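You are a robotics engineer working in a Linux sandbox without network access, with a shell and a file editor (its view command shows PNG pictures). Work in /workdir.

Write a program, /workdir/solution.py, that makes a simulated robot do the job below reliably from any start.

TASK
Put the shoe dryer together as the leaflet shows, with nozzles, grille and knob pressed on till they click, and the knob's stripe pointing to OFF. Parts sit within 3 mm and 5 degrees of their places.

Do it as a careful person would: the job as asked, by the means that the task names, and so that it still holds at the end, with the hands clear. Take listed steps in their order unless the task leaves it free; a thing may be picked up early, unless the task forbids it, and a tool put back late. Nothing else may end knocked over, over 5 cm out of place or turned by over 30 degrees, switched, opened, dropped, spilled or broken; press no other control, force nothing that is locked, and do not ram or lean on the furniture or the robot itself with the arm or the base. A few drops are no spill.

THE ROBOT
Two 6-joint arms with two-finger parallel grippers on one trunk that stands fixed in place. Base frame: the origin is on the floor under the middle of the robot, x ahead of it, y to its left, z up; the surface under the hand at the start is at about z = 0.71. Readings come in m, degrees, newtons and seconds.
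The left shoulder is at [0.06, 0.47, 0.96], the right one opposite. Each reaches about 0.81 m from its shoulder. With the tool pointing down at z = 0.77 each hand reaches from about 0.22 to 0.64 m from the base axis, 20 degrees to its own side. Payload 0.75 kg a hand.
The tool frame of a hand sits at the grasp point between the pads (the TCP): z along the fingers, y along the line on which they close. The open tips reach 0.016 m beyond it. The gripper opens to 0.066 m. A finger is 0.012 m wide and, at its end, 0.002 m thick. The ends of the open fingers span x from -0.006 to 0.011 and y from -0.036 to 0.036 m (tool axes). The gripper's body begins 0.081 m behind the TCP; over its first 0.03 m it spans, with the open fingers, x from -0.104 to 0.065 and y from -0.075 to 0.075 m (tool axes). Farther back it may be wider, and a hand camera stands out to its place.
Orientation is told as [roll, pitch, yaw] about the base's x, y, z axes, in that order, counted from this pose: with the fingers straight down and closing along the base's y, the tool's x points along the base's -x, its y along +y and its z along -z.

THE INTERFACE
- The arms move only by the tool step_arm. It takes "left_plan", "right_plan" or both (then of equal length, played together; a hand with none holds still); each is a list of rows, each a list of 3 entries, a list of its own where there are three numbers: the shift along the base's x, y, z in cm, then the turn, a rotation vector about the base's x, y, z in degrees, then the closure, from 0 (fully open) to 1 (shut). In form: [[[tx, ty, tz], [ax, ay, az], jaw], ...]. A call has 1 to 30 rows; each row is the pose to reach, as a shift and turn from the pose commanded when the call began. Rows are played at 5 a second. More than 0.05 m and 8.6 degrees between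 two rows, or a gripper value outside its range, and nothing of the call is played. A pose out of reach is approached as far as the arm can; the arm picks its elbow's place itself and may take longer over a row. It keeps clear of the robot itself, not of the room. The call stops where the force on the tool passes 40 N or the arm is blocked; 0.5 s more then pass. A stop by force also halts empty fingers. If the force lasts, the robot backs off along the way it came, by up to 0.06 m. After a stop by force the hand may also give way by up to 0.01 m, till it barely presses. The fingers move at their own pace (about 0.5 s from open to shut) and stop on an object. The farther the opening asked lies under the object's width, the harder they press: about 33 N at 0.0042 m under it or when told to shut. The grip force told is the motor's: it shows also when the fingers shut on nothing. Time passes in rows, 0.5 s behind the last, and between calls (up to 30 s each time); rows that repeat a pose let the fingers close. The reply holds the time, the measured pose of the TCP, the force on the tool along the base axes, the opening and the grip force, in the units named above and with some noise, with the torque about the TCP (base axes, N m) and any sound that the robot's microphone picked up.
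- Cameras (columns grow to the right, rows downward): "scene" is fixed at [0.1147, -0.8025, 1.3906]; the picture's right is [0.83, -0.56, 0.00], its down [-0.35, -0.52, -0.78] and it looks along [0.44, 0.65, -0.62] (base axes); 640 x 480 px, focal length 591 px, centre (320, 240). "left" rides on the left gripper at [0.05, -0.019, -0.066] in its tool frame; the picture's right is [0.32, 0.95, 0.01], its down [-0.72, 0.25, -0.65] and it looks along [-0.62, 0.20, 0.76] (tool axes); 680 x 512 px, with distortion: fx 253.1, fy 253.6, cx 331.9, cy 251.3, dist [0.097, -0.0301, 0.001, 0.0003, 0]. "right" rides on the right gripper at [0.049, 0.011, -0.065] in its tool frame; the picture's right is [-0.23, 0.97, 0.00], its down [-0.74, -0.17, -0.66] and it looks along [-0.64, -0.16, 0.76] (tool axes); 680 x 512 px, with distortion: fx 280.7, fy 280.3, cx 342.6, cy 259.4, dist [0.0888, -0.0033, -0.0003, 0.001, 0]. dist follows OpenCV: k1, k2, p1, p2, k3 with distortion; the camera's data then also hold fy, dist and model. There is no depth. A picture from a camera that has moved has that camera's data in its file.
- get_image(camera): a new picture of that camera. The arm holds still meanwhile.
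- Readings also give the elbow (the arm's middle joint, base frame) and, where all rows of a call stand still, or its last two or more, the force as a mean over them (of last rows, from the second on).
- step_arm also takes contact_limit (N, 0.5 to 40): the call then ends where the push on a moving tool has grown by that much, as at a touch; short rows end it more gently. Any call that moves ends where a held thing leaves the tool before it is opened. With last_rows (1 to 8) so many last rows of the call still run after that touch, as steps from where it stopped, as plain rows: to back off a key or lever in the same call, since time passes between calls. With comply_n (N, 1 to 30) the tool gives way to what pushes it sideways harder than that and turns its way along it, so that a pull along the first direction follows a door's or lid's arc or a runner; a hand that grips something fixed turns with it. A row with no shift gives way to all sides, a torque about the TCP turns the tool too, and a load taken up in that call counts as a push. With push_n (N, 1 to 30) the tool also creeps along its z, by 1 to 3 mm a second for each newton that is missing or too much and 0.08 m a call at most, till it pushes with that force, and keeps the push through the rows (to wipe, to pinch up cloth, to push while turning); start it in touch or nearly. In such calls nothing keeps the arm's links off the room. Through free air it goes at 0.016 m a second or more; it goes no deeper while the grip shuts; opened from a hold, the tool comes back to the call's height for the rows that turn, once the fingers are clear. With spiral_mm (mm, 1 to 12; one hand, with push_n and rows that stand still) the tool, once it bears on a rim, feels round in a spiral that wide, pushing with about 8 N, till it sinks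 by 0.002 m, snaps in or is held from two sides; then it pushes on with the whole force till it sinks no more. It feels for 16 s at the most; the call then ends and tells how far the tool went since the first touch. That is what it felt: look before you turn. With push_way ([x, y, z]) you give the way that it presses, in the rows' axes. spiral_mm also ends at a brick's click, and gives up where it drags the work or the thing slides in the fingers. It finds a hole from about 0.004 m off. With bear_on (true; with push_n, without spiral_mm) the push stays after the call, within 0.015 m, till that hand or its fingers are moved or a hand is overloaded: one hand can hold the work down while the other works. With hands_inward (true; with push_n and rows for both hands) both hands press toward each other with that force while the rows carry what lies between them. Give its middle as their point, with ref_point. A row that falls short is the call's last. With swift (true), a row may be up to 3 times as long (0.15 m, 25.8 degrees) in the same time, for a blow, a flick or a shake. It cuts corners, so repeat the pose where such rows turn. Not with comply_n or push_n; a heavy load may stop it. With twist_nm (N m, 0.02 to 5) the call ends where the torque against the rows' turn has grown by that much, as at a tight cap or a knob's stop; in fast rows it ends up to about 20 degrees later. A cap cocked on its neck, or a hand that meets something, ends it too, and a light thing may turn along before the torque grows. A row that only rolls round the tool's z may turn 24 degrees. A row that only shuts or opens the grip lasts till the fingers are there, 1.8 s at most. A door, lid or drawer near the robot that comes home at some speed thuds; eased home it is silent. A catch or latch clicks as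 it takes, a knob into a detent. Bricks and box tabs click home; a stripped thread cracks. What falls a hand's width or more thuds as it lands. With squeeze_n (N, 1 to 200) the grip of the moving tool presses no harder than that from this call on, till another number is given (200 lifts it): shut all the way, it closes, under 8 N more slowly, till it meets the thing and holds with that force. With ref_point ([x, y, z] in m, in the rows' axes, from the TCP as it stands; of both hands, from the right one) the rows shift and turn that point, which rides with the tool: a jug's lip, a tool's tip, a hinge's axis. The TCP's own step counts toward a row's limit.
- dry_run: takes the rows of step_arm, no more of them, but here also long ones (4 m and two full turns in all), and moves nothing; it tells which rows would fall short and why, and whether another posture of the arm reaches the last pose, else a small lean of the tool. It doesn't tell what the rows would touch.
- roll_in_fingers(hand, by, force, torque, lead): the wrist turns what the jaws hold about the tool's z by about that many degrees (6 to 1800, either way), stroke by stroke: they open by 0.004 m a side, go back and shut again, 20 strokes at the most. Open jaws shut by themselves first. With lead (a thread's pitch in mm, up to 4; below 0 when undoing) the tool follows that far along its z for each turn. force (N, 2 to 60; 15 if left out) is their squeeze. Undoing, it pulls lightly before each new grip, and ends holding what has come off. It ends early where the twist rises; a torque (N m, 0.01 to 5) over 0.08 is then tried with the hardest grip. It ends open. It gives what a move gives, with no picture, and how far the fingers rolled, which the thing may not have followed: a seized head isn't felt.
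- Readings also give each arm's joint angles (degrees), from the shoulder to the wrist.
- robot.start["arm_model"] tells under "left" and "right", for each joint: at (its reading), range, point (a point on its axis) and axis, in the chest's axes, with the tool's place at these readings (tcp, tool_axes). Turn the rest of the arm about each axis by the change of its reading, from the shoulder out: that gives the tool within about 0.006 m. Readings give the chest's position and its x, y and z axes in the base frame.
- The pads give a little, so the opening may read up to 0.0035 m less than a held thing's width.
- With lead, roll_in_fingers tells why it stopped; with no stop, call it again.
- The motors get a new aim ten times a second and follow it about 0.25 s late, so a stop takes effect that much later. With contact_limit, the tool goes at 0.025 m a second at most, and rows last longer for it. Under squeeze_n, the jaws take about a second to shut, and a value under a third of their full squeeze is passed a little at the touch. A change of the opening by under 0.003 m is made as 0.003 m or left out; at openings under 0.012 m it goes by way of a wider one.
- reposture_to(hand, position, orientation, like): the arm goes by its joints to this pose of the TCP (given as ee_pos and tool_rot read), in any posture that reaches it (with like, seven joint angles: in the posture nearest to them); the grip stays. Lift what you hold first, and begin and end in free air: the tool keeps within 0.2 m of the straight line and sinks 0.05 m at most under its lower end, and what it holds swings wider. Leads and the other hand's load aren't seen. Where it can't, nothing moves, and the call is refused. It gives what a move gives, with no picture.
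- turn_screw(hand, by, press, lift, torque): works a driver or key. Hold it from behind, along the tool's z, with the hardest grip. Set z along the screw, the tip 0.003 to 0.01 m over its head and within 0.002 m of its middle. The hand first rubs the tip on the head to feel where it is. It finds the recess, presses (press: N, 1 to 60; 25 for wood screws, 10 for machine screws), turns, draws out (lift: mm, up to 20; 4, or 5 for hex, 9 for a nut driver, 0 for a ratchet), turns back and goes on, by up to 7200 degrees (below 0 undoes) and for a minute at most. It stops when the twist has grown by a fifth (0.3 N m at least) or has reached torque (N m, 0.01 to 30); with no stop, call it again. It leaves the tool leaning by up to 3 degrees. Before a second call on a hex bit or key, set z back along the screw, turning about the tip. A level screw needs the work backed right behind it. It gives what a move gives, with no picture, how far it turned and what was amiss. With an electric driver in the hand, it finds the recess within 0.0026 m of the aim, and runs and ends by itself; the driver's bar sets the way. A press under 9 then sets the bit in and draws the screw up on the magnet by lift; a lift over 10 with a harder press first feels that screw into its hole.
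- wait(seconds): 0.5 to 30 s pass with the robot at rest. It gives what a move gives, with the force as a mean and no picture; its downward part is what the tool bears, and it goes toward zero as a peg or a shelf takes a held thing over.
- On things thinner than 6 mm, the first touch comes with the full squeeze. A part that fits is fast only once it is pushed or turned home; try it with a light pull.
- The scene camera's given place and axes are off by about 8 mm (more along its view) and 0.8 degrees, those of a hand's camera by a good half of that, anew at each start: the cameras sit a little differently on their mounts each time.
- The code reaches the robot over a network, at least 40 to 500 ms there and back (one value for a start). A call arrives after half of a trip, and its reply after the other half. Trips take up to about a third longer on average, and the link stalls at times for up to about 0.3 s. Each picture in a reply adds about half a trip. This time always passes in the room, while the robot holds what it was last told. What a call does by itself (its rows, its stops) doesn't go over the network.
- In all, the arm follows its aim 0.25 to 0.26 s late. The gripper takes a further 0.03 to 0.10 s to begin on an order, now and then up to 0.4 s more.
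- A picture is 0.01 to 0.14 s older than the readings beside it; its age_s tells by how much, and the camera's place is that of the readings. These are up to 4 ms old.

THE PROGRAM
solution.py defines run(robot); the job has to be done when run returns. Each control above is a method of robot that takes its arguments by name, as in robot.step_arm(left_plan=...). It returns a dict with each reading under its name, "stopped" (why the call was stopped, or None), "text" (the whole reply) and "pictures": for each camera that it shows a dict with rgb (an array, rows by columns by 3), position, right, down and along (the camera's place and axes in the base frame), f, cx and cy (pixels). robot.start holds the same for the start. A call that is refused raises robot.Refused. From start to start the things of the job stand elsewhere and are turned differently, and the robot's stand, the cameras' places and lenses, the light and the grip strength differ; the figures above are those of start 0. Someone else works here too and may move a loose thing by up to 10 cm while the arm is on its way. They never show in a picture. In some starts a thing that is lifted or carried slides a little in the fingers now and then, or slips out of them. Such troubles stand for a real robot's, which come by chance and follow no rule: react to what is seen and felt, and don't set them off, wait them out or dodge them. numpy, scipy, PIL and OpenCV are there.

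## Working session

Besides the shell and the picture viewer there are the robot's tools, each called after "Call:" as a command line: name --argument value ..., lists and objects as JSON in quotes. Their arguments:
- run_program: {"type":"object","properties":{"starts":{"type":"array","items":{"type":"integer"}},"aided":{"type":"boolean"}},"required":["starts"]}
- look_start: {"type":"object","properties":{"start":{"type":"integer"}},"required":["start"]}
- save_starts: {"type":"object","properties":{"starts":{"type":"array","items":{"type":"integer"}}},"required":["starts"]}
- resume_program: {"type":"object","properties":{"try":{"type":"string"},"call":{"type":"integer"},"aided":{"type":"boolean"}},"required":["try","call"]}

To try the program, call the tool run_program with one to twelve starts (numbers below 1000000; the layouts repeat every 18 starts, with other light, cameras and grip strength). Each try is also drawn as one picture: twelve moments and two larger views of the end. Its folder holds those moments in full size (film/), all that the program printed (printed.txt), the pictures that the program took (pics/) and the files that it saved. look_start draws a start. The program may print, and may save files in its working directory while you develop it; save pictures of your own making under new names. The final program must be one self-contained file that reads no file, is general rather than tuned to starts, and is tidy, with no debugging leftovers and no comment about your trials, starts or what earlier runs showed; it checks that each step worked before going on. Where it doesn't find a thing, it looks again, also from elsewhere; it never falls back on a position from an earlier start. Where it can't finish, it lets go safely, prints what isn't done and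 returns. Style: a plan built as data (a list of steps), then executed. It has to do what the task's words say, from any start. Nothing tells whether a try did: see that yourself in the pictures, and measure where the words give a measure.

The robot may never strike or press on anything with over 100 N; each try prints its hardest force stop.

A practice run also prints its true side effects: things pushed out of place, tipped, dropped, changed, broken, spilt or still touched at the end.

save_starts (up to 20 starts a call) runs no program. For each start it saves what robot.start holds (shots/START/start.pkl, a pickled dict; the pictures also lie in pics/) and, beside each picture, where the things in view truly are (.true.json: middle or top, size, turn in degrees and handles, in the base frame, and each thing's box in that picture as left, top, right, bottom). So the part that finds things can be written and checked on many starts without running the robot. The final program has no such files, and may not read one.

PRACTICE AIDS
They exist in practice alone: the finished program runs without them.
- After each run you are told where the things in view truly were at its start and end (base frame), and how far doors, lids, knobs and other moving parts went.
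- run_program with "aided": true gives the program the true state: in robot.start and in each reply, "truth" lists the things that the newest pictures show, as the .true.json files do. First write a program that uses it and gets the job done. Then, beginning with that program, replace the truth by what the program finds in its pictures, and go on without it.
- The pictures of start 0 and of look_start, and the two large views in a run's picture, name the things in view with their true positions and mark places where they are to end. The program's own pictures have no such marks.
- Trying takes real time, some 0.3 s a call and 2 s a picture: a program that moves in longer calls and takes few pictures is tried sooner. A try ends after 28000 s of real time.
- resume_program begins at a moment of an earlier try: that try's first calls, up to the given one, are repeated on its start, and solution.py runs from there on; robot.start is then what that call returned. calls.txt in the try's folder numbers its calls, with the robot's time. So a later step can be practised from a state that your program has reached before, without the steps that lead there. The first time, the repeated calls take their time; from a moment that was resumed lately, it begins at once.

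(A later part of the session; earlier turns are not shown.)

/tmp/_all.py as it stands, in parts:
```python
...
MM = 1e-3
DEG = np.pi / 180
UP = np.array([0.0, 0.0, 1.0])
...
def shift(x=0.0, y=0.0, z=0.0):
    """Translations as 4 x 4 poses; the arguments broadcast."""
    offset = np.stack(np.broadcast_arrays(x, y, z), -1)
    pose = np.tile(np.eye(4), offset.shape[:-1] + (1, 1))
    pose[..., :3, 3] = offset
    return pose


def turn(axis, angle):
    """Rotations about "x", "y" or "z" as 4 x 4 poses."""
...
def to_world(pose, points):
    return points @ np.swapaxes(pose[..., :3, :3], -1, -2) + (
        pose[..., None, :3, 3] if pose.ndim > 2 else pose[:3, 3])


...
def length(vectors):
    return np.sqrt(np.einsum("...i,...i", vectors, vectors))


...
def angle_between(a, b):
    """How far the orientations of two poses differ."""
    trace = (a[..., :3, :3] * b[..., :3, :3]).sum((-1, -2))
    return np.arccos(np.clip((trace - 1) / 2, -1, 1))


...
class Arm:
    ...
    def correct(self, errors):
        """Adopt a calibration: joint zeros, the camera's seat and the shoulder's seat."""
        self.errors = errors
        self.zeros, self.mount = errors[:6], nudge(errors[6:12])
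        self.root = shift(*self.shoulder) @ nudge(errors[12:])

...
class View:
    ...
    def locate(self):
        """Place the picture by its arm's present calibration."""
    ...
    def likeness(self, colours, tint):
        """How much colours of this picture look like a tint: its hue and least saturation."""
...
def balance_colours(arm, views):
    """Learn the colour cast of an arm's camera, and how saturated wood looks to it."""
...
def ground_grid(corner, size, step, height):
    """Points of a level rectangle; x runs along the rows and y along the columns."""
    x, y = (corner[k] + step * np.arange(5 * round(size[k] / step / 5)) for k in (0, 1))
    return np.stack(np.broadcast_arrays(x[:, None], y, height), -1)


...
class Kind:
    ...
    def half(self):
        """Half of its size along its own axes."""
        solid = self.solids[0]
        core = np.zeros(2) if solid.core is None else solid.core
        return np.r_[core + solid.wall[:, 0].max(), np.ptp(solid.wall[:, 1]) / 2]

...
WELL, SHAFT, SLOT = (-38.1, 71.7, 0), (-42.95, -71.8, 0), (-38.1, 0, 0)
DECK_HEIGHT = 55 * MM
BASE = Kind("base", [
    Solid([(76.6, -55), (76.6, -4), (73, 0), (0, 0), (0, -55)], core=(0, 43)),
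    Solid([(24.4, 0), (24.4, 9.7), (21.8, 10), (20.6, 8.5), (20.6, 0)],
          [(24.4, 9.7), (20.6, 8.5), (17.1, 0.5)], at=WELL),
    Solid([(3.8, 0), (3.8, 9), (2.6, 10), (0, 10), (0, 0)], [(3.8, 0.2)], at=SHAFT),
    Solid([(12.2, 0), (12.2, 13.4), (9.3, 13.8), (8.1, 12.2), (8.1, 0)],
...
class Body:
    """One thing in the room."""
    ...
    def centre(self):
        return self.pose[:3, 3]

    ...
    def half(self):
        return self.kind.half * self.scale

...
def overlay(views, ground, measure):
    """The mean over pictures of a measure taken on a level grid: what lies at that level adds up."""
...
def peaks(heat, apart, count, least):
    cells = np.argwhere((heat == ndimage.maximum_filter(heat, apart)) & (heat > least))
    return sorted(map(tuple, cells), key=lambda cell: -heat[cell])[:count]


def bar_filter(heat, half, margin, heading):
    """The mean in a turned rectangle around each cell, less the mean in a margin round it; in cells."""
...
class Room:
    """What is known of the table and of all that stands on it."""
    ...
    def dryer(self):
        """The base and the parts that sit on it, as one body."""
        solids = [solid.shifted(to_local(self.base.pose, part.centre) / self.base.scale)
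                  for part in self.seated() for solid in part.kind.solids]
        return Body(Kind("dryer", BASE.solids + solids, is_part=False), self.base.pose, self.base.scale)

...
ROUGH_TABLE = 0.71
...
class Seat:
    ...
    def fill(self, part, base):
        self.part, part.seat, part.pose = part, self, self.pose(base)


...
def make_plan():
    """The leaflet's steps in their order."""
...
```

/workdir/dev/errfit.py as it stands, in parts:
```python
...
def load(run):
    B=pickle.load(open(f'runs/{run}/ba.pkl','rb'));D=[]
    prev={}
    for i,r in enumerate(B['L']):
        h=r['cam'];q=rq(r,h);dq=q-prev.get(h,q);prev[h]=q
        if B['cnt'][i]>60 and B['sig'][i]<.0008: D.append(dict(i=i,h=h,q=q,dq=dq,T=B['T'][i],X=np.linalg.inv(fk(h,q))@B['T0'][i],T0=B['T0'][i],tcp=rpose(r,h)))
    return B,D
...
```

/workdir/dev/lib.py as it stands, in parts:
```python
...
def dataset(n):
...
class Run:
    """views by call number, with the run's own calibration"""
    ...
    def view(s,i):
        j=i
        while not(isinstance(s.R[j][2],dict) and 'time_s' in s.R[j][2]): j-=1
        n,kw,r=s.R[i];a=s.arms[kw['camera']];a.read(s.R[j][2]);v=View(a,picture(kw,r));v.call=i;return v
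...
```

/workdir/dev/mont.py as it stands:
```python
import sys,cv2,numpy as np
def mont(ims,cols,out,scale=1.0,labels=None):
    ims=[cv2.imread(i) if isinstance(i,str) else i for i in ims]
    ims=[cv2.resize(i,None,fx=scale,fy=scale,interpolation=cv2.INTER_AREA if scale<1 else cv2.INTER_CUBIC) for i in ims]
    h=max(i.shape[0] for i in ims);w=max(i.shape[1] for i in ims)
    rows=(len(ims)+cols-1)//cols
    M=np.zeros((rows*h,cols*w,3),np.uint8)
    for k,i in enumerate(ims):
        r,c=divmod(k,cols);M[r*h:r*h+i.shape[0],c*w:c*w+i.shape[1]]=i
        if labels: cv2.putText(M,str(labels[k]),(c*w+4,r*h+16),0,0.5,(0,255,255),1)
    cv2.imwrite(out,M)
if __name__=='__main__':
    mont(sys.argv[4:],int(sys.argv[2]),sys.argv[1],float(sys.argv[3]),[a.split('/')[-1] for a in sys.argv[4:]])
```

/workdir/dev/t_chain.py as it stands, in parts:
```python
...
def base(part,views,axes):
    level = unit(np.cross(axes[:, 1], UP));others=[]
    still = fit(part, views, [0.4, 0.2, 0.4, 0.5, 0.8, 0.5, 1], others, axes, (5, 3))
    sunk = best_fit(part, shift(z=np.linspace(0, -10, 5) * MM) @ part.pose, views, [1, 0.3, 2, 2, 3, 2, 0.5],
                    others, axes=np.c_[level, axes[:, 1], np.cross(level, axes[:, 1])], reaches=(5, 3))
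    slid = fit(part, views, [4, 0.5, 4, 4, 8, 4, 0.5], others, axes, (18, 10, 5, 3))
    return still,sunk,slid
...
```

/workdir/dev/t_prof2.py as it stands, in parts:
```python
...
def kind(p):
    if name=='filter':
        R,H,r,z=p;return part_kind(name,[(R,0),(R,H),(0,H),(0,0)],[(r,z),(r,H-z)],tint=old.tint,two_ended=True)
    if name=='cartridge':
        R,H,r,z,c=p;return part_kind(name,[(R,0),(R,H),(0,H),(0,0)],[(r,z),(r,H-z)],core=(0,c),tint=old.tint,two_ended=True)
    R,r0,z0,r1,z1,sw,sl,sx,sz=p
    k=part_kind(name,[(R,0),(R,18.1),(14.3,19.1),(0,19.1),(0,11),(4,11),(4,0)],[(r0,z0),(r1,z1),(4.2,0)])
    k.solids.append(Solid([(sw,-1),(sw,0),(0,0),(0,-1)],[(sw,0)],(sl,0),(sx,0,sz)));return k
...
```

```bash
cd /workdir && cat src/f_room.py src/g_plan.py
```

```text
# ---------------------------------------------------------------- free space

# The hand as balls (x, y, z, radius) in the tool's axes; a finger's y counts outward from its pad.
FINGER_BALLS = np.array([[-1, 1, 15.5, 1.5], [6.5, 1, 15.5, 1.5], [-4, 4, 5, 3], [7, 4, 5, 3],
                         [-7, 8, -8, 5], [7.5, 8, -8, 5], [-10.5, 12, -22, 7.5], [8, 12, -22, 7.5],
                         [-13.5, 15, -40, 11.5], [11.5, 15, -40, 11.5], [-17, 16, -60, 16],
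                         [12, 16, -60, 16], [-4, 20, -88, 23]]) * MM
PALM_BALLS = np.array([[0, 35, -108, 28], [0, -35, -108, 28], [0, 0, -108, 28], [0, 0, -140, 35],
                       [0, 0, -172, 33], [-50, 0, -105, 24], [-80, 0, -107, 28], [35, 0, -100, 18]]) * MM
KIT = {PIPE: 4, NOZZLE: 4, FILTER: 1, CARTRIDGE: 1, GRILLE: 1, CUP: 4, KNOB: 1}
BOARD = 8 * MM
# The left half of the robot's trunk, as boxes: middle and half size.
TRUNK = np.array([[[0, 0, 0.4], [0.178, 0.6, 0.435]], [[0, 0.47, 0.4], [0.153, 0.075, 0.53]]])


def box_distance(beyond):
    """The distance from a box, given how far points lie beyond each pair of its faces."""
    return length(np.maximum(beyond, 0)) + np.minimum(beyond.max(-1), 0)


def arm_balls(arm, q, width, as_read=False):
    """Middles (... x n x 3) and radii of balls that cover fingers, hand and forearm."""
    fingers = FINGER_BALLS + [0, width / 2, 0, 0]
    camera = np.array([57, 15 * arm.sign, -75, 19]) * MM
    hand = np.vstack([fingers, fingers * [1, -1, 1, 1], PALM_BALLS, camera])
    elbow, wrist, tool = arm.links(q, as_read)
    forearm = np.linspace(wrist[..., :3, 3], elbow[..., :3, 3], 7, axis=-2)[..., :5, :]
    return np.concatenate([to_world(tool, hand[:, :3]), forearm], -2), np.r_[hand[:, 3], [0.036] * 5]


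def trunk_gap(arm, q, width):
    """How far postures keep from the trunk, as the robot itself reckons it."""
    middles, radii = arm_balls(arm, q, width, as_read=True)
    gaps = [box_distance(np.abs(np.abs(middles) - middle) - half) for middle, half in TRUNK]
    return (np.min(gaps, 0) - radii).min(-1)


def part_balls(body):
    """Middles and radii of balls that cover a part, in its own frame."""
    radius = body.half[:2].max()
    reach = max(0, body.half[2] - 0.6 * radius)
    count = 1 + int(np.ceil(1.5 * reach / radius))
    return np.outer(np.linspace(-reach, reach, count), UP), np.full(count, radius)


class Room:
    """What is known of the table and of all that stands on it."""

    CELL = 3 * MM

    def __init__(self, base):
        self.base, self.parts = base, []
        self.table = base.centre[2] - DECK_HEIGHT * base.scale
        self.ground = ground_grid(*WORK_AREA, self.CELL, self.table + BOARD)
        self.boards = self.flat = np.ones(self.ground.shape[:2], "u1")
        self.clutter = KDTree(np.zeros((0, 3)))
        self.gone = []          # parts as they were thought to lie before they were found anew
        self.snags = []         # tool poses at which the present job has gone wrong

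    @property
    def bodies(self):
        return [self.base, *self.parts]

    def besides(self, *bodies):
        return [body for body in self.bodies if body not in bodies]

    def known(self):
        """The bodies that pictures should show; the hands keep clear of the lost ones' places as well."""
        return [body for body in self.bodies if not body.lost]

    def loose(self, kind=None):
        return [part for part in self.parts if not part.seat and not part.lost and kind in (None, part.kind)]

    def lost(self, kind=None):
        return [part for part in self.parts if part.lost and kind in (None, part.kind)]

    def seated(self, kind=None):
        return [part for part in self.parts if part.seat and kind in (None, part.kind)]

    def missing(self, kind):
        return KIT[kind] - len(self.loose(kind) + self.seated(kind))

    def doubts_about(self, found):
        """How often a part of this kind has been missed in this place."""
        return max((old.doubts for old in self.gone + self.lost()
                    if old.kind is found.kind and length(old.centre - found.centre) < 5 * MM), default=0)

    def note(self, found):
        """Enter a part that a search has found, in place of the nearest lost one of its kind."""
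        lost = self.lost(found.kind)
        if lost:
            old = min(lost, key=lambda part: length(part.centre - found.centre))
            # A pipe's ends look alike; its top lies toward where it has fallen.
            top = old.pose[:3, 2] + old.pose[2, 2] * unit((found.centre - old.centre) * [1, 1, 0])
            if found.kind is PIPE and found.pose[:3, 2] @ top < 0:
                found.pose = found.pose @ turn("x", np.pi)
            self.parts.remove(old)
            self.gone.append(old)
        self.parts.append(found)

    def dryer(self):
        """The base and the parts that sit on it, as one body."""
        solids = [solid.shifted(to_local(self.base.pose, part.centre) / self.base.scale)
                  for part in self.seated() for solid in part.kind.solids]
        return Body(Kind("dryer", BASE.solids + solids, is_part=False), self.base.pose, self.base.scale)

    def move_dryer(self, pose):
        move = pose @ inverse(self.base.pose)
        for body in [self.base, *self.seated()]:
            body.pose = move @ body.pose

    def chart(self, views, cloud):
        """Map the boards, the places flat enough to set a part down, and the other things."""
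        def woodiness(view, plan):
            hue, saturation = hue_and_saturation(plan / view.arm.white)
            return ((np.abs(hue - 66 * DEG) < 15 * DEG) & (saturation > 0.55 * view.arm.wood)
                    & (plan[..., 0] > np.percentile(view.rgb[::8, ::8, 0], 60)))

        wood = overlay(views, self.ground, woodiness) > 0.55
        wood = ndimage.binary_opening(ndimage.binary_fill_holes(wood), iterations=6)
        patches, count = ndimage.label(wood)
        places = (np.array([body.centre for body in self.bodies]) - self.ground[0, 0])[:, 1::-1] / self.CELL
        among = cv2.fillConvexPoly(np.zeros(wood.shape, "u1"), cv2.convexHull(places.astype("i4")), 1) > 0
        self.boards = np.zeros(wood.shape, "u1")
        for patch in (patches == k + 1 for k in range(count)):
            if (patch & among).sum() > 500:
                outline = cv2.boxPoints(cv2.minAreaRect(np.argwhere(patch)[:, ::-1].astype("f4")))
                cv2.fillConvexPoly(self.boards, np.round(outline).astype("i4"), 1)
        self.flat = self.CELL * (ndimage.distance_transform_edt(self.boards)
                                 + ndimage.distance_transform_edt(1 - self.boards)) * among
        self.boards = cv2.dilate(self.boards, np.ones((3, 3), "u1"))
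        cloud = cloud[(cloud[:, 2] > self.table + 2 * BOARD) & (cloud[:, 0] > WORK_AREA[0][0] + 0.05)]
        cloud = cloud[np.min([body.distance(cloud) for body in self.bodies], 0) > 0.012]
        company = KDTree(cloud).query_ball_point(cloud, 0.015, return_length=True)
        self.clutter = KDTree(cloud[company >= 8])

    def floor(self, points):
        """The height of the table or board under points."""
        cells = (points - self.ground[0, 0])[..., 1::-1] / self.CELL
        return self.table + BOARD * sample(self.boards, cells)

    def gaps(self, points, bodies):
        """The distance of points from the table and the given bodies."""
        gaps = points[..., 2] - self.floor(points)
        for body in bodies:
            near = length(points - body.centre) < length(body.half) + 0.07
            if near.any():
                local = np.abs(to_local(body.pose, points[near]))
                if body.kind.is_round:
                    local = np.c_[length(local[:, :2]), np.zeros(len(local)), local[:, 2]]
                gaps[near] = np.minimum(gaps[near], body.distance(points[near]) if body.kind is BASE
                                        else box_distance(local - body.half))
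        return gaps

    def clutter_gaps(self, points):
        """The distance of points from features seen on other things; a rough guide only."""
        return self.clutter.query(points, distance_upper_bound=0.08)[0] - 0.01

    def crowding(self, arm, q, width, bodies):
        """A cost for postures that come close to things; infinite where they would touch."""
        middles, radii = arm_balls(arm, q, width)
        wanted = np.minimum(4 * MM + 0.7 * radii, 0.018)
        room = (self.gaps(middles, bodies) - radii) / wanted
        tightest = np.minimum(room.min(-1), trunk_gap(arm, q, width) / 0.017)
        rough = np.clip(1 - (self.clutter_gaps(middles) - radii) / wanted, 0, 1).max(-1)
        return np.where(tightest > 0.2, 4 * np.clip(1 - tightest, 0, 1) ** 2 + 2 * rough ** 2, np.inf)

    def wariness(self, tools):
        """A cost for tool poses that are like those at which something went wrong."""
        return sum(2 * np.exp(-(angle_between(tools, snag) / (15 * DEG)) ** 2)
                   * (length((tools - snag)[..., :3, 3]) < 0.08) for snag in self.snags)

    def route(self, arm, goal):
        """Postures that lead the arm, with what it holds, over everything to a goal."""
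        load, width = arm.load, arm.width if arm.load else arm.opening

        def lifted(q, height):
            reach = length((arm.tool_at(q)[:3, 3] - arm.shoulder)[:2])
            angle = height / max(reach, 0.3)
            return np.clip(q + angle * np.array([0, -1.5, 0.5, 0, 0.8, 0]), JOINT_LOW, JOINT_HIGH)

        def strain(corners):
            q = resampled(np.array([arm.q, *corners]), 61)
            middles, radii = arm_balls(arm, q, width)
            if load:
                own, sizes = part_balls(load)
                carried = to_world(arm.tool_at(q) @ arm.held, own)
                middles, radii = np.concatenate([middles, carried], 1), np.r_[radii, sizes]
            gaps = np.minimum(self.gaps(middles, self.besides(load)), self.clutter_gaps(middles) + 0.01) - radii
            gone = np.minimum(gaps[0] + 0.3 * length(middles - middles[0]),
                              gaps[-1] + 0.3 * length(middles - middles[-1]))
            shortfall = np.maximum(np.minimum(gone - 3 * MM, 0.03) - gaps, 0)
            return shortfall.max() + 3 * sum(max(0, min(each[[0, -1]].min(), 0.012) - each.min())
                                             for each in (gaps, trunk_gap(arm, q, width)))

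        routes = []
        for out, back in sorted(itertools.product((0, 0.04, 0.09, 0.15, 0.22), repeat=2), key=sum):
            corners = [lifted(q, height) for q, height in ((arm.q, out), (goal, back)) if height] + [goal]
            routes.append((strain(corners), len(routes), corners))
            if routes[-1][0] == 0:
                break
        if min(routes)[0] > 0.002: trace("route", min(routes)[0] / MM, min(routes)[1])  # DEV
        return min(routes)[2]

    def spots(self, part, count):
        """Flat, roomy places for setting a part down, some way apart."""
        cells = self.ground[::3, ::3][self.flat[::3, ::3] > length(part.half) + 8 * MM]
        raised = cells + 0.02 * UP
        room = np.min([self.clutter_gaps(raised), *(body.distance(raised) for body in self.besides(part))], 0)
        worth = np.where(room > length(part.half) + 0.015,
                         np.minimum(room, 0.09) - 0.25 * np.abs(cells[:, 1]) - 0.1 * np.abs(cells[:, 0] - 0.35), -1)
        spots = []
        while len(spots) < count and len(worth) and worth.max() > -1:
            spots.append(cells[worth.argmax()])
            worth[length(cells - spots[-1]) < 0.06] = -1
        return [np.r_[spot[:2], self.floor(spot)] for spot in spots]

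    def base_slide(self, arms):
        """The free shift of the base that brings its sockets within easy reach; none if they are in reach."""
        ways = np.mgrid[-12:1, -10:11, :1].reshape(3, -1).T * 0.01
        sockets = to_world(self.base.pose, np.array(SOCKETS) * MM) + ways[:, None]
        reach = np.min([length((sockets - arm.shoulder)[..., :2]) for arm in arms], 0).max(-1)
        corners = np.c_[CORNERS * (self.base.half[:2] + 5 * MM), np.full(5, 4 * MM - 2 * self.base.half[2])]
        outline = to_world(self.base.pose, resampled(corners, 81))
        if reach[length(ways).argmin()] > 0.715:
            for way in ways[np.argsort(5 * np.maximum(reach - 0.69, 0) + length(ways))]:
                swept = outline + np.linspace(0, way, 12)[:, None]
                free = np.minimum(self.gaps(swept, self.loose()), self.clutter_gaps(swept + 0.02 * UP)) > 0
                if (free >= free[0]).all():
                    return way
        return np.zeros(3)


# ---------------------------------------------------------------- choosing grips

# Where on its axis a part is gripped, and how far the fingertips reach past that point, in mm.
GRIPPING = {CARTRIDGE: [(8, 6), (5, 2.5)], FILTER: [(3.5, 4)], KNOB: [(3, 6)], GRILLE: [(3, 6)],
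            CUP: [(2.5, 5)], PIPE: [(38, 7), (15, 7)], NOZZLE: [(-3, 7), (-3, 3.5)]}
FINGERTIP = np.array([2.6, 0, 17]) * MM
TAKING, LEAVING = 16 * MM, 9 * MM       # how much wider than a part the fingers open
RELAY_COST = 2.0


@dataclass(eq=False)
class Grip:
    """How an arm takes a part, and what that costs."""
    cost: float
    arm: Arm = None
    hold: np.ndarray = None     # the tool's pose in the part's frame
    goal: np.ndarray = None     # where the part is to go
    slack: float = TAKING       # how much wider than the part the fingers open
    direct: bool = True         # whether the goal is its seat


def symmetries(kind):
    """The turns that leave a part's outer shape as it is."""
    spins = turn("z", np.arange(0, 360, 10 if kind.is_round else 180) * DEG)
    return np.concatenate([spins, turn("x", np.pi) @ spins]) if kind.two_ended else spins


def free_turns(kind):
    """The turns that make no difference to a part at all; the knob's stripe allows none."""
    return symmetries(kind)[:1 if kind is KNOB else None]


def holds(part):
    """Tool poses for gripping a part by its sides, apart from its symmetries, and their costs."""
    leans = (np.arange(-110, 111, 5) if part.kind.two_ended else np.arange(-180, 180, 6)) * DEG
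    ends = np.where(np.abs(leans) > 111 * DEG, -1, 1)
    sides = (0,) if part.kind.is_round else (np.pi / 2, 0)
    poses = [turn("z", side) @ shift(z=np.minimum(height, ends * height) * MM) @ turn("y", np.pi - leans)
             @ shift(*UP * bite * MM - FINGERTIP) for height, bite in GRIPPING[part.kind] for side in sides]
    return np.concatenate(poses), np.concatenate([0.4 * k + 0.5 * np.sin(leans) ** 2 for k in range(len(poses))])


def grip_width(part, hold):
    return 2 * (part.half[0] if part.kind.is_round else np.abs(hold[..., :3, 1]) @ part.half)


def posture_cost(arm, q):
    """Postures near the ends of the joints' ranges are clumsy."""
    margins = np.minimum(q - JOINT_LOW, JOINT_HIGH - q) / (np.array([10, 10, 22, 30, 22, 20]) * DEG)
    return np.where(arm.leeway(q) > 0, 2 * (np.clip(1 - margins, 0, 1) ** 2).sum(-1)
                    + 0.05 * q[..., 3] ** 2 + 0.02 * q[..., 5] ** 2, np.inf)


def reach_costs(room, arm, part, tools, opening):
    """The cost of having the open tool at poses round a part, and of coming there from above and behind."""
    stations = arm.joints_for(np.stack([tools, shift(z=0.045) @ tools, tools @ shift(z=-0.045)]))
    costs = posture_cost(arm, stations)
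    costs = costs[0] + 0.2 * costs[1:].sum(0)
    openings = np.broadcast_to(np.round(opening, 4), costs.shape)
    for width in np.unique(openings):
        for q, weight in zip(stations, (1, 0.3, 0.3)):
            able = np.isfinite(costs) & (openings == width)
            if able.any():
                costs[able] += weight * room.crowding(arm, q[able], width, room.besides(part))
    return costs + 0.5 * np.arccos(np.clip(-tools[..., 2, 2], -1, 1)) ** 2 + room.wariness(tools)


def viewpoints(room, arm, point, distance, count):
    """Postures from which the arm's camera sees a place between its fingers, from different sides."""
    headings, leans, spins = np.mgrid[0:360:20, 5:60:10, 0:360:30].reshape(3, -1) * DEG
    eye, sight = np.array([0.05, 0, -0.066]), np.array([-0.26, 0, 0.97])
    tools = tool_pose(point, headings, leans, spins) @ shift(*-(eye + distance * sight))
    q, sights = arm.joints_for(tools), tools[:, :3, :3] @ sight
    costs = posture_cost(arm, q) + 3 * (1 + sights[:, 2]) + room.wariness(tools)
    able = np.isfinite(costs)
    middles, radii = arm_balls(arm, q[able], OPENING)
    gaps = (np.minimum(room.gaps(middles, room.bodies), room.clutter_gaps(middles)) - radii).min(-1)
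    costs[able] += np.where(np.minimum(gaps, trunk_gap(arm, q[able], OPENING)) > 0.02, 0, np.inf)
    lines = point - sights[able, None] * np.linspace(0.06, 0.14, 7)[:, None]
    costs[able] += 3 * np.clip(1 - room.gaps(lines, room.bodies).min(-1) / 0.025, 0, 1)
    chosen = []
    while len(chosen) < count and np.isfinite(costs.min()):
        chosen.append(costs.argmin())
        costs += 4 * np.exp(-(length(sights - sights[chosen[-1]]) / 0.4) ** 2)
    if not chosen and distance > 0.45:
        raise Setback(f"the {arm.side} arm can't get a view of that place")
    return q[chosen] if chosen else viewpoints(room, arm, point, distance + 0.08, count)


class Planner:
    """Weighs the ways of getting one part to a place, in one go or by way of the table."""

    def __init__(self, room, arms, part):
        self.room, self.arms, self.part = room, arms, part
        plain, self.hold_costs = holds(part)
        self.holds = symmetries(part.kind)[:, None] @ plain
        self.tables = {}
        self.spots = room.spots(part, 8)
        yaws = np.arange(0, 360, 90) if part.kind is KNOB else np.arange(0, 180, 180 if part.kind.is_round else 30)
        upright = [*turn("z", yaws * DEG)]
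        self.stance_sets = upright, upright + [stance for stance in stances(part.kind) if stance[2, 2] < 0.5]

    def costs_at(self, arm, pose, slack):
        key = arm.side, pose.tobytes(), slack
        if key not in self.tables:
            opening = np.minimum(OPENING, grip_width(self.part, self.holds) + slack)
            self.tables[key] = reach_costs(self.room, arm, self.part, pose @ self.holds, opening)
        return self.tables[key]

    def carry(self, source, goal):
        """The best grip for taking the part from one pose to another."""
        grips = []
        for arm, (slack, risk) in itertools.product(self.arms, ((TAKING, 0), (LEAVING, 1))):
            take, put = self.costs_at(arm, source, slack), self.costs_at(arm, goal, LEAVING)
            total = take + (put if self.part.kind is KNOB else put.min(0)) + self.hold_costs
            best = np.unravel_index(total.argmin(), total.shape)
            grips.append(Grip(total[best] + risk, arm, self.holds[best], goal, slack))
        return min(grips, key=lambda grip: grip.cost)

    def in_place(self, goal):
        """A grip that serves both where the part is and at a goal, with no stop between."""
        grip = self.carry(self.part.pose, goal)
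        if not np.isfinite(grip.cost):
            raise Setback(f"neither hand can get at the {self.part.kind.name}")
        return grip

    def rests(self, attitudes):
        """Poses in which the part can be set down for another grip."""
        return [shift(*spot + UP * self.part.moved_to(stance).depth()) @ stance
                for spot in self.spots for stance in attitudes]

    def nearest_rest(self, arm):
        """The best pose for setting the part down as the arm holds it now, or else where it came from."""
        for attitudes in self.stance_sets:
            rests = self.rests(attitudes)
            costs = [reach_costs(self.room, arm, self.part, rest @ free_turns(self.part.kind) @ inverse(arm.held),
                                 arm.width + LEAVING).min() for rest in rests]
            if np.isfinite(min(costs, default=np.inf)):
                return rests[np.argmin(costs)]
        return arm.taken_from

    def away_from(self, point):
        """The best grip for setting the part down well clear of a place."""
        attitudes = self.stance_sets[int(abs(self.part.pose[2, 2]) < 0.5)]
        grips = [self.carry(self.part.pose, rest) for rest in self.rests(attitudes)
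                 if length(rest[:2, 3] - point[:2]) > 0.13]
        return min(grips, key=lambda grip: grip.cost, default=Grip(np.inf))

    def cheapest(self, source, goal, rests, stops):
        """The grip that begins the cheapest way to a goal with so many stops at the most."""
        best = self.carry(source, goal)
        for rest in rests if stops and best.cost > RELAY_COST else ():
            leg = self.carry(source, rest)
            if leg.cost + RELAY_COST < best.cost:
                leg.cost += RELAY_COST + self.cheapest(rest, goal, rests, stops - 1).cost
                leg.direct = False
                best = min(best, leg, key=lambda grip: grip.cost)
        return best

    def first_leg(self, goal):
        """The grip to begin with; a part is laid on its side only where nothing else will do."""
        for stops, attitudes in enumerate(self.stance_sets, 1):
            best = self.cheapest(self.part.pose, goal, self.rests(attitudes), stops)
            if np.isfinite(best.cost) or not np.isfinite(self.carry(goal, goal).cost):
                break
        return best
```

View /tmp/a.png

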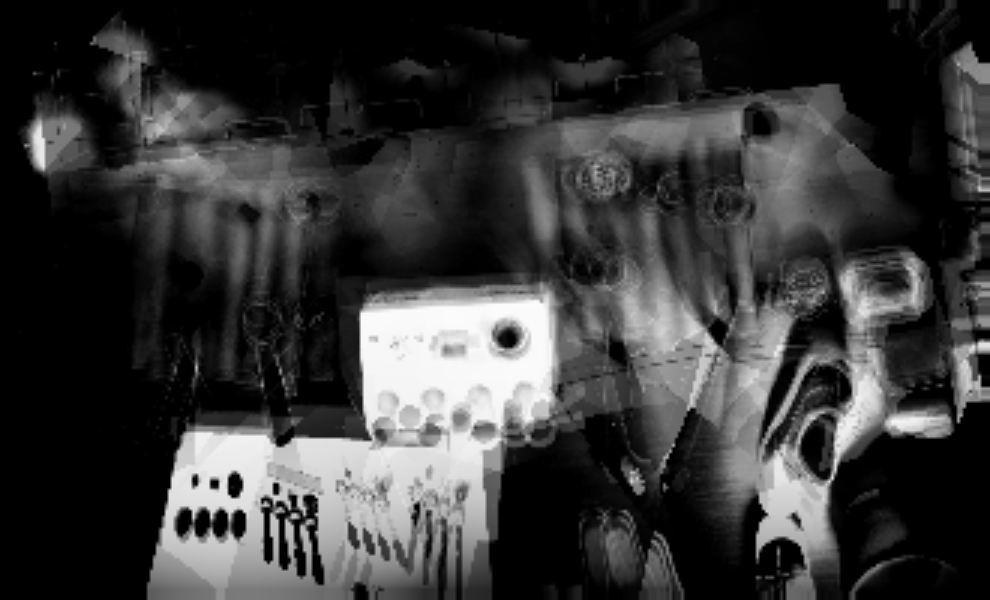

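```bash
cd /workdir && cat > dev/mk_white.py <<'E'
from lib import *
def whiteness(view, plan):
    glare = np.percentile(view.rgb[::8, ::8, 1], 97)
    return view.likeness(plan, None) * np.clip(3 * plan[..., 1] / glare - 1.2, 0, 1)
AREA=((0.16,-0.68),(0.8,1.32))
out=[]
def add(name,views,table,pose):
    g=ground_grid(*AREA,4*MM,table+.9*DECK_HEIGHT);out.append((name,overlay(views,g,whiteness).astype('f2'),pose))
for d in sorted(glob.glob('/workdir/runs/01[2479]_*')):
    run=os.path.basename(d)
    try: r=Run(run)
    except Exception as e: print(run,'skip',e);continue
    c=[k for k in r.K if k[1]=='room'][0][0]
    P=[i for i in r.pics if i<=c][-32:-6]
    add(run,[r.view(i) for i in P],ROUGH_TABLE,r.base.pose)
    if run>='017': add(run+'end',[r.view(i) for i in r.pics[-4:]],r.base.centre[2]-DECK_HEIGHT*r.base.scale,r.base.pose)
arms,V,truth=dataset('019_start76')
for a,e in zip(arms,pickle.load(open('/tmp/e76.pkl','rb'))): a.correct(e);balance_colours(a,V[32:58])
for v in V: v.locate()
for k in range(3): add('76_%d'%k,V[32+26*k:58+26*k],ROUGH_TABLE,shift(.647,-.078,.76)@turn('z',3*DEG))
pickle.dump(out,open('/workdir/dev/white.pkl','wb'));print(len(out))
E
time python dev/mk_white.py
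```

```text
019_start76 skip [Errno 2] No such file or directory: '/workdir/runs/019_start76/keep.pkl'
73
real	0m54.737s
user	0m52.577s
sys	0m1.353s
```

```bash
cd /workdir && cat > dev/t_white.py <<'E'
from lib import *
D=pickle.load(open('/workdir/dev/white.pkl','rb'))
step=4*MM
def guesses(white,wgt,rows,s1,s2):
    white=white[:rows].astype('f4');ground=ground_grid((0.16,-0.68),(0.8,1.32),step,0)
    pits=ndimage.gaussian_filter(white,s2)-ndimage.gaussian_filter(white,s1)
    headings=np.arange(-135,225,3)*DEG
    heat=np.array([bar_filter(white,BASE.half[:2]/step,6,h)+wgt*ndimage.shift(pits,-to_world(turn('z',h),np.array(WELL)*MM)[:2]/step,order=1) for h in headings])
    return [(shift(*ground[x,y])@turn('z',headings[k]),heat[k,x,y]) for k,x,y in peaks(heat,15,8,.1)]
for wgt,rows,s1,s2 in((0,150,2.5,8),(.5,150,2.5,8),(1,150,2.5,8),(2,150,2.5,8),(1,175,2.5,8)):
    res=[]
    for name,w,pose in D:
        G=guesses(w,wgt,rows,s1,s2)
        e=np.array([[length((g[:2,3]-pose[:2,3]))/MM,angle_between(g,pose)/DEG] for g,h in G]);k=int((e[:,0]+2*e[:,1]).argmin())
        res.append((name,k,*e[k],G[k][1]-max(h for j,(g,h) in enumerate(G) if j!=k)))
    for tag,sel in(('survey',[r for r in res if 'end' not in r[0]]),('end',[r for r in res if 'end' in r[0]])):
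        A=np.array([r[1:] for r in sel]);print(wgt,rows,tag,'rank',np.bincount(A[:,0].astype(int)),'mm',np.percentile(A[:,1],[50,90,100]),'deg',np.percentile(A[:,2],[50,90,100]),'margin',np.percentile(A[:,3],[0,10,50]))
    print('  ',[(r[0],r[1],round(r[2]),round(r[3])) for r in res if r[0].startswith('76') or r[2]>16])
E
time python dev/t_white.py
```

```text
0 150 survey rank [ 43   0   5   0   2] mm [  3.09   7.80  15.13] deg [ 0.64  1.44  2.87] margin [-0.08 -0.02  0.00]
0 150 end rank [ 13   1   4   0   2   1   2] mm [  41.49   58.98  248.34] deg [  4.44  11.30  63.37] margin [-0.13 -0.09  0.00]
   [('017_start64end', 0, 40, 6), ('017_start65end', 0, 59, 5), ('017_start66end', 6, 30, 0), ('017_start67end', 0, 39, 5), ('017_start68end', 2, 34, 3), ('017_start69end', 0, 41, 4), ('017_start70end', 2, 27, 0), ('017_start71end', 2, 53, 1), ('017_start72end', 6, 45, 2), ('017_start74end', 0, 24, 16), ('017_start75end', 0, 37, 12), ('019_start77end', 0, 43, 7), ('019_start78end', 4, 37, 7), ('019_start79end', 1, 85, 63), ('019_start80end', 2, 47, 6), ('019_start81end', 4, 38, 1), ('019_start82end', 0, 248, 3), ('019_start83end', 0, 44, 5), ('019_start84end', 5, 42, 3), ('019_start85end', 0, 43, 4), ('019_start86end', 0, 58, 0), ('76_0', 2, 15, 0), ('76_1', 4, 15, 0), ('76_2', 4, 15, 0)]
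0.5 150 survey rank [ 50] mm [  2.09   6.20  11.18] deg [ 0.82  3.99  9.00] margin [ 0.02  0.10  0.19]
0.5 150 end rank [ 15   5   1   0   1   1] mm [ 24.89  31.24  34.78] deg [ 14.91  18.82  21.13] margin [-0.10 -0.04  0.01]
   [('017_start64end', 0, 29, 15), ('017_start65end', 1, 35, 19), ('017_start66end', 1, 18, 9), ('017_start67end', 0, 31, 17), ('017_start68end', 0, 23, 15), ('017_start71end', 2, 25, 19), ('017_start74end', 0, 27, 19), ('017_start75end', 1, 30, 18), ('019_start78end', 0, 25, 13), ('019_start80end', 0, 28, 21), ('019_start81end', 0, 31, 17), ('019_start82end', 0, 29, 15), ('019_start83end', 1, 31, 19), ('019_start85end', 0, 30, 17), ('019_start86end', 0, 19, 12), ('76_0', 0, 11, 9), ('76_1', 0, 11, 9), ('76_2', 0, 11, 9)]
1 150 survey rank [ 50] mm [  2.44   8.10  11.18] deg [  0.88   3.99  12.00] margin [ 0.04  0.18  0.28]
1 150 end rank [ 15   5   0   2   0   0   1] mm [ 23.66  31.04  35.64] deg [ 14.88  21.62  22.24] margin [-0.09 -0.05  0.03]
   [('017_start64end', 0, 29, 18), ('017_start65end', 0, 36, 22), ('017_start66end', 0, 18, 9), ('017_start67end', 0, 27, 17), ('017_start68end', 0, 24, 15), ('017_start71end', 3, 25, 22), ('017_start74end', 0, 32, 22), ('017_start75end', 1, 30, 21), ('019_start78end', 0, 26, 16), ('019_start80end', 0, 26, 21), ('019_start81end', 0, 24, 14), ('019_start82end', 0, 17, 9), ('019_start83end', 0, 31, 19), ('019_start85end', 1, 27, 20), ('019_start86end', 0, 19, 15), ('76_0', 0, 11, 12), ('76_1', 0, 11, 12), ('76_2', 0, 11, 12)]
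2 150 survey rank [ 50] mm [  2.70   7.34  10.81] deg [ 0.88  3.99  9.00] margin [ 0.08  0.19  0.31]
2 150 end rank [ 13   5   2   1   2] mm [  26.02   31.56  118.38] deg [ 17.91  22.16  27.37] margin [-0.16 -0.10  0.02]
   [('017_start64end', 0, 30, 21), ('017_start65end', 0, 32, 22), ('017_start67end', 0, 27, 20), ('017_start68end', 2, 24, 18), ('017_start69end', 1, 19, 16), ('017_start71end', 3, 25, 22), ('017_start74end', 0, 29, 22), ('017_start75end', 1, 31, 21), ('019_start78end', 0, 26, 16), ('019_start79end', 4, 118, 27), ('019_start80end', 4, 26, 21), ('019_start81end', 0, 29, 20), ('019_start82end', 0, 26, 15), ('019_start83end', 0, 32, 22), ('019_start85end', 1, 27, 23), ('019_start86end', 0, 19, 15), ('76_0', 0, 7, 9), ('76_1', 0, 7, 9), ('76_2', 0, 7, 9)]
1 175 survey rank [ 50] mm [  2.44   8.10  11.18] deg [  0.88   3.99  12.00] margin [ 0.04  0.16  0.28]
1 175 end rank [ 13   6   1   1   1   0   1] mm [ 24.25  31.87  92.07] deg [ 14.91  21.82  77.63] margin [-0.07 -0.05  0.03]
   [('017_start64end', 0, 29, 18), ('017_start65end', 0, 36, 22), ('017_start66end', 0, 18, 9), ('017_start67end', 0, 27, 17), ('017_start68end', 1, 24, 15), ('017_start71end', 3, 25, 22), ('017_start74end', 2, 32, 22), ('017_start75end', 1, 30, 21), ('019_start78end', 0, 26, 16), ('019_start79end', 6, 92, 78), ('019_start80end', 0, 26, 21), ('019_start81end', 0, 24, 14), ('019_start82end', 0, 17, 9), ('019_start83end', 0, 31, 19), ('019_start85end', 1, 27, 20), ('019_start86end', 0, 19, 15), ('76_0', 0, 11, 12), ('76_1', 0, 11, 12), ('76_2', 0, 11, 12)]
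real	3m53.655s
user	3m44.379s
sys	0m9.318s
```

```bash
cd /workdir && cat > dev/t_dry.py <<'E'
from lib import *
def ring_filter(edges, radius):
    x, y = np.mgrid[-24:25, -24:25]
    ring = np.exp(-0.5 * (np.hypot(x, y) - radius) ** 2)
    ring = ring / ring.sum() * np.exp(2j * np.arctan2(y, x))
    return sum(cv2.filter2D(part(edges).astype("f4"), -1, part(ring).astype("f4")) for part in (np.real, np.imag))
def whiteness(view, plan):
    glare = np.percentile(view.rgb[::8, ::8, 1], 97)
    return view.likeness(plan, None) * np.clip(3 * plan[..., 1] / glare - 1.2, 0, 1)
AREA=((0.25,-0.35),(0.55,0.7))
headings=np.arange(-135,225,3)*DEG
def heats(dryer,views,table,step):
    deck=table+DECK_HEIGHT*dryer.scale
    ground=ground_grid(*AREA,step,deck)
    white=overlay(views,ground-5*MM*UP,whiteness)
    block=np.array([bar_filter(white,dryer.half[:2]/step,0.024/step,h) for h in headings[:60]]*2)
    heat=0;n=0;cache={}
    for solid in dryer.kind.solids:
        for radius,height in solid.rims[1:2] if solid.core is None else ():
            key=round(radius,4),round(height+solid.at[2],3)
            if key not in cache: cache[key]=ring_filter(overlay(views,ground+UP*(solid.at[2]+height)*dryer.scale,edge_directions),radius*dryer.scale/step)
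            cells=np.round(-turn('z',headings)[:,:2,:3]@solid.at*dryer.scale/step).astype(int)
            heat=heat+np.array([np.roll(cache[key],c,(0,1)) for c in cells]);n+=1
    return ground,block,heat/n
def test(name,dryer,views,table,pose):
    line=name.ljust(18)
    for step in(2*MM,3*MM):
        ground,block,rings=heats(dryer,views,table,step)
        for w in(0,.2,.5):
            heat=w*block+rings
            G=[(shift(*ground[x,y])@turn('z',headings[k]),heat[k,x,y]) for k,x,y in peaks(heat,11,8,0)]
            e=np.array([[length((g[:2,3]-pose[:2,3]))/MM,angle_between(g,pose)/DEG] for g,h in G]);k=int((e[:,0]+2*e[:,1]).argmin())
            line+=' | %d %3.0f %3.0f %.2f/%.2f'%(k,*e[k],G[k][1],max(h for j,(g,h) in enumerate(G) if j!=k))
    print(line,flush=True)
def state(r,upto):
    room=Room(r.base)
    for st in make_plan()[:upto]:
        for seat in st.seats:
            p=Body(seat.kind,np.eye(4),r.base.scale);seat.fill(p,room.base);room.parts.append(p)
    return room.dryer()
if __name__=='__main__':
  for run in sys.argv[1:]:
    if run=='76':
        arms,V,truth=dataset('019_start76')
        for a,e in zip(arms,pickle.load(open('/tmp/e76.pkl','rb'))): a.correct(e);balance_colours(a,V[32:58])
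        for v in V: v.locate()
        test('76',Body(BASE,np.eye(4),1.),V[32:58],ROUGH_TABLE,shift(.647,-.078,.76)@turn('z',3*DEG));continue
    r=Run(run);c=[k for k in r.K if k[1]=='room'][0][0]
    test(run,Body(BASE,np.eye(4),1.),[r.view(i) for i in [i for i in r.pics if i<=c][-32:-6]],ROUGH_TABLE,r.base.pose)
    test(run+' end',state(r,99),[r.view(i) for i in r.pics[-4:]],r.base.centre[2]-DECK_HEIGHT*r.base.scale,r.base.pose)
E
(python dev/t_dry.py 76 019_start7{7,8,9} 019_start8{0,1} > /tmp/o1 2>&1 & python dev/t_dry.py 019_start8{2,3,4,5,6,7} > /tmp/o2 2>&1; wait); cat /tmp/o1 /tmp/o2
```

```text
76                 | 0   2   0 0.63/0.50 | 0   2   0 0.70/0.57 | 0   2   0 0.81/0.66 | 0   1   0 0.58/0.47 | 0   1   0 0.66/0.53 | 0   1   0 0.76/0.63
019_start77        | 0   4   1 0.52/0.42 | 0   4   1 0.63/0.42 | 0   4   1 0.80/0.53 | 0   2   1 0.52/0.41 | 0   2   1 0.64/0.42 | 0   2   1 0.81/0.53
019_start77 end    | 0   3   1 0.27/0.17 | 0   3   1 0.34/0.20 | 0   3   1 0.44/0.28 | 0   2   1 0.25/0.15 | 0   2   1 0.32/0.20 | 0   2   1 0.43/0.28
019_start78        | 0   2   1 0.64/0.51 | 0   2   1 0.74/0.52 | 0   2   1 0.89/0.65 | 0   1   1 0.65/0.54 | 0   1   1 0.75/0.53 | 0   1   1 0.90/0.64
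019_start78 end    | 0   2   2 0.27/0.21 | 0   2   2 0.33/0.22 | 0   2   2 0.42/0.29 | 0   4   2 0.28/0.20 | 0   4   2 0.34/0.22 | 0   4   2 0.42/0.29
019_start79        | 0   5   0 0.40/0.34 | 0   5   0 0.50/0.34 | 0   5   0 0.66/0.44 | 0   3   0 0.43/0.35 | 0   3   0 0.53/0.36 | 0   3   0 0.69/0.46
019_start79 end    | 0   1   0 0.25/0.18 | 0   1   0 0.30/0.19 | 0   1   0 0.38/0.24 | 0   0   0 0.24/0.18 | 0   0   0 0.29/0.20 | 0   0   0 0.36/0.25
019_start80        | 0   4   0 0.56/0.45 | 0   4   0 0.66/0.44 | 0   4   0 0.80/0.53 | 0   4   0 0.56/0.43 | 0   4   0 0.65/0.42 | 0   4   0 0.80/0.51
019_start80 end    | 0   0   0 0.25/0.18 | 0   0   0 0.31/0.19 | 0   0   0 0.40/0.26 | 0   2   0 0.23/0.16 | 0   2   0 0.29/0.19 | 0   2   0 0.38/0.26
019_start81        | 0   6   1 0.26/0.19 | 0   6   1 0.35/0.25 | 0   6   1 0.49/0.34 | 0   4   1 0.28/0.21 | 0   4   1 0.37/0.26 | 0   4   1 0.51/0.38
019_start81 end    | 0   0   1 0.26/0.18 | 0   0   1 0.32/0.19 | 0   0   1 0.41/0.25 | 0   2   1 0.27/0.18 | 0   2   1 0.32/0.19 | 0   2   1 0.41/0.25
019_start82        | 0   1   0 0.62/0.49 | 0   1   0 0.73/0.48 | 0   1   0 0.90/0.61 | 0   1   0 0.61/0.49 | 0   1   0 0.73/0.49 | 0   1   0 0.90/0.63
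019_start82 end    | 0   1   0 0.26/0.17 | 0   1   0 0.33/0.20 | 0   1   0 0.43/0.27 | 0   3   0 0.26/0.16 | 0   3   0 0.33/0.19 | 0   2   0 0.42/0.27
019_start83        | 0   5   1 0.42/0.30 | 0   5   1 0.52/0.32 | 0   5   1 0.68/0.43 | 0   5   1 0.42/0.30 | 0   5   1 0.53/0.33 | 0   5   1 0.68/0.42
019_start83 end    | 0   1   1 0.28/0.19 | 0   1   1 0.34/0.21 | 0   1   1 0.43/0.30 | 0   2   1 0.29/0.20 | 0   2   1 0.35/0.23 | 0   2   1 0.44/0.30
019_start84        | 0   2   0 0.61/0.48 | 0   2   0 0.70/0.49 | 0   2   0 0.85/0.54 | 0   4   0 0.59/0.46 | 0   4   0 0.69/0.46 | 0   4   0 0.83/0.53
019_start84 end    | 0   2   0 0.26/0.18 | 0   2   0 0.31/0.19 | 0   0   0 0.39/0.24 | 0   2   0 0.26/0.17 | 0   2   0 0.31/0.19 | 0   2   0 0.39/0.24
019_start85        | 0   2   2 0.54/0.43 | 0   2   2 0.64/0.45 | 0   2   2 0.78/0.57 | 0   3   2 0.55/0.46 | 0   3   2 0.65/0.47 | 0   3   2 0.79/0.59
019_start85 end    | 0   0   2 0.23/0.16 | 0   0   2 0.29/0.19 | 0   2   2 0.38/0.26 | 0   2   1 0.22/0.15 | 0   2   1 0.28/0.19 | 0   2   1 0.37/0.26
019_start86        | 0   2   0 0.74/0.61 | 0   2   0 0.85/0.63 | 0   2   0 1.00/0.65 | 0   2   0 0.66/0.53 | 0   2   0 0.76/0.54 | 0   2   0 0.91/0.57
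019_start86 end    | 0   1   0 0.28/0.21 | 0   1   0 0.32/0.21 | 0   1   0 0.38/0.26 | 0   2   0 0.28/0.20 | 0   2   0 0.32/0.21 | 0   2   0 0.38/0.26
019_start87        | 0   8   1 0.29/0.22 | 0   8   1 0.37/0.26 | 0   8   1 0.50/0.35 | 0   7   2 0.31/0.25 | 0   7   2 0.39/0.28 | 0   7   2 0.51/0.36
019_start87 end    | 0   1   1 0.26/0.20 | 0   1   1 0.32/0.20 | 0   1   1 0.41/0.28 | 0   2   2 0.26/0.19 | 0   2   1 0.32/0.21 | 0   2   1 0.41/0.29
```

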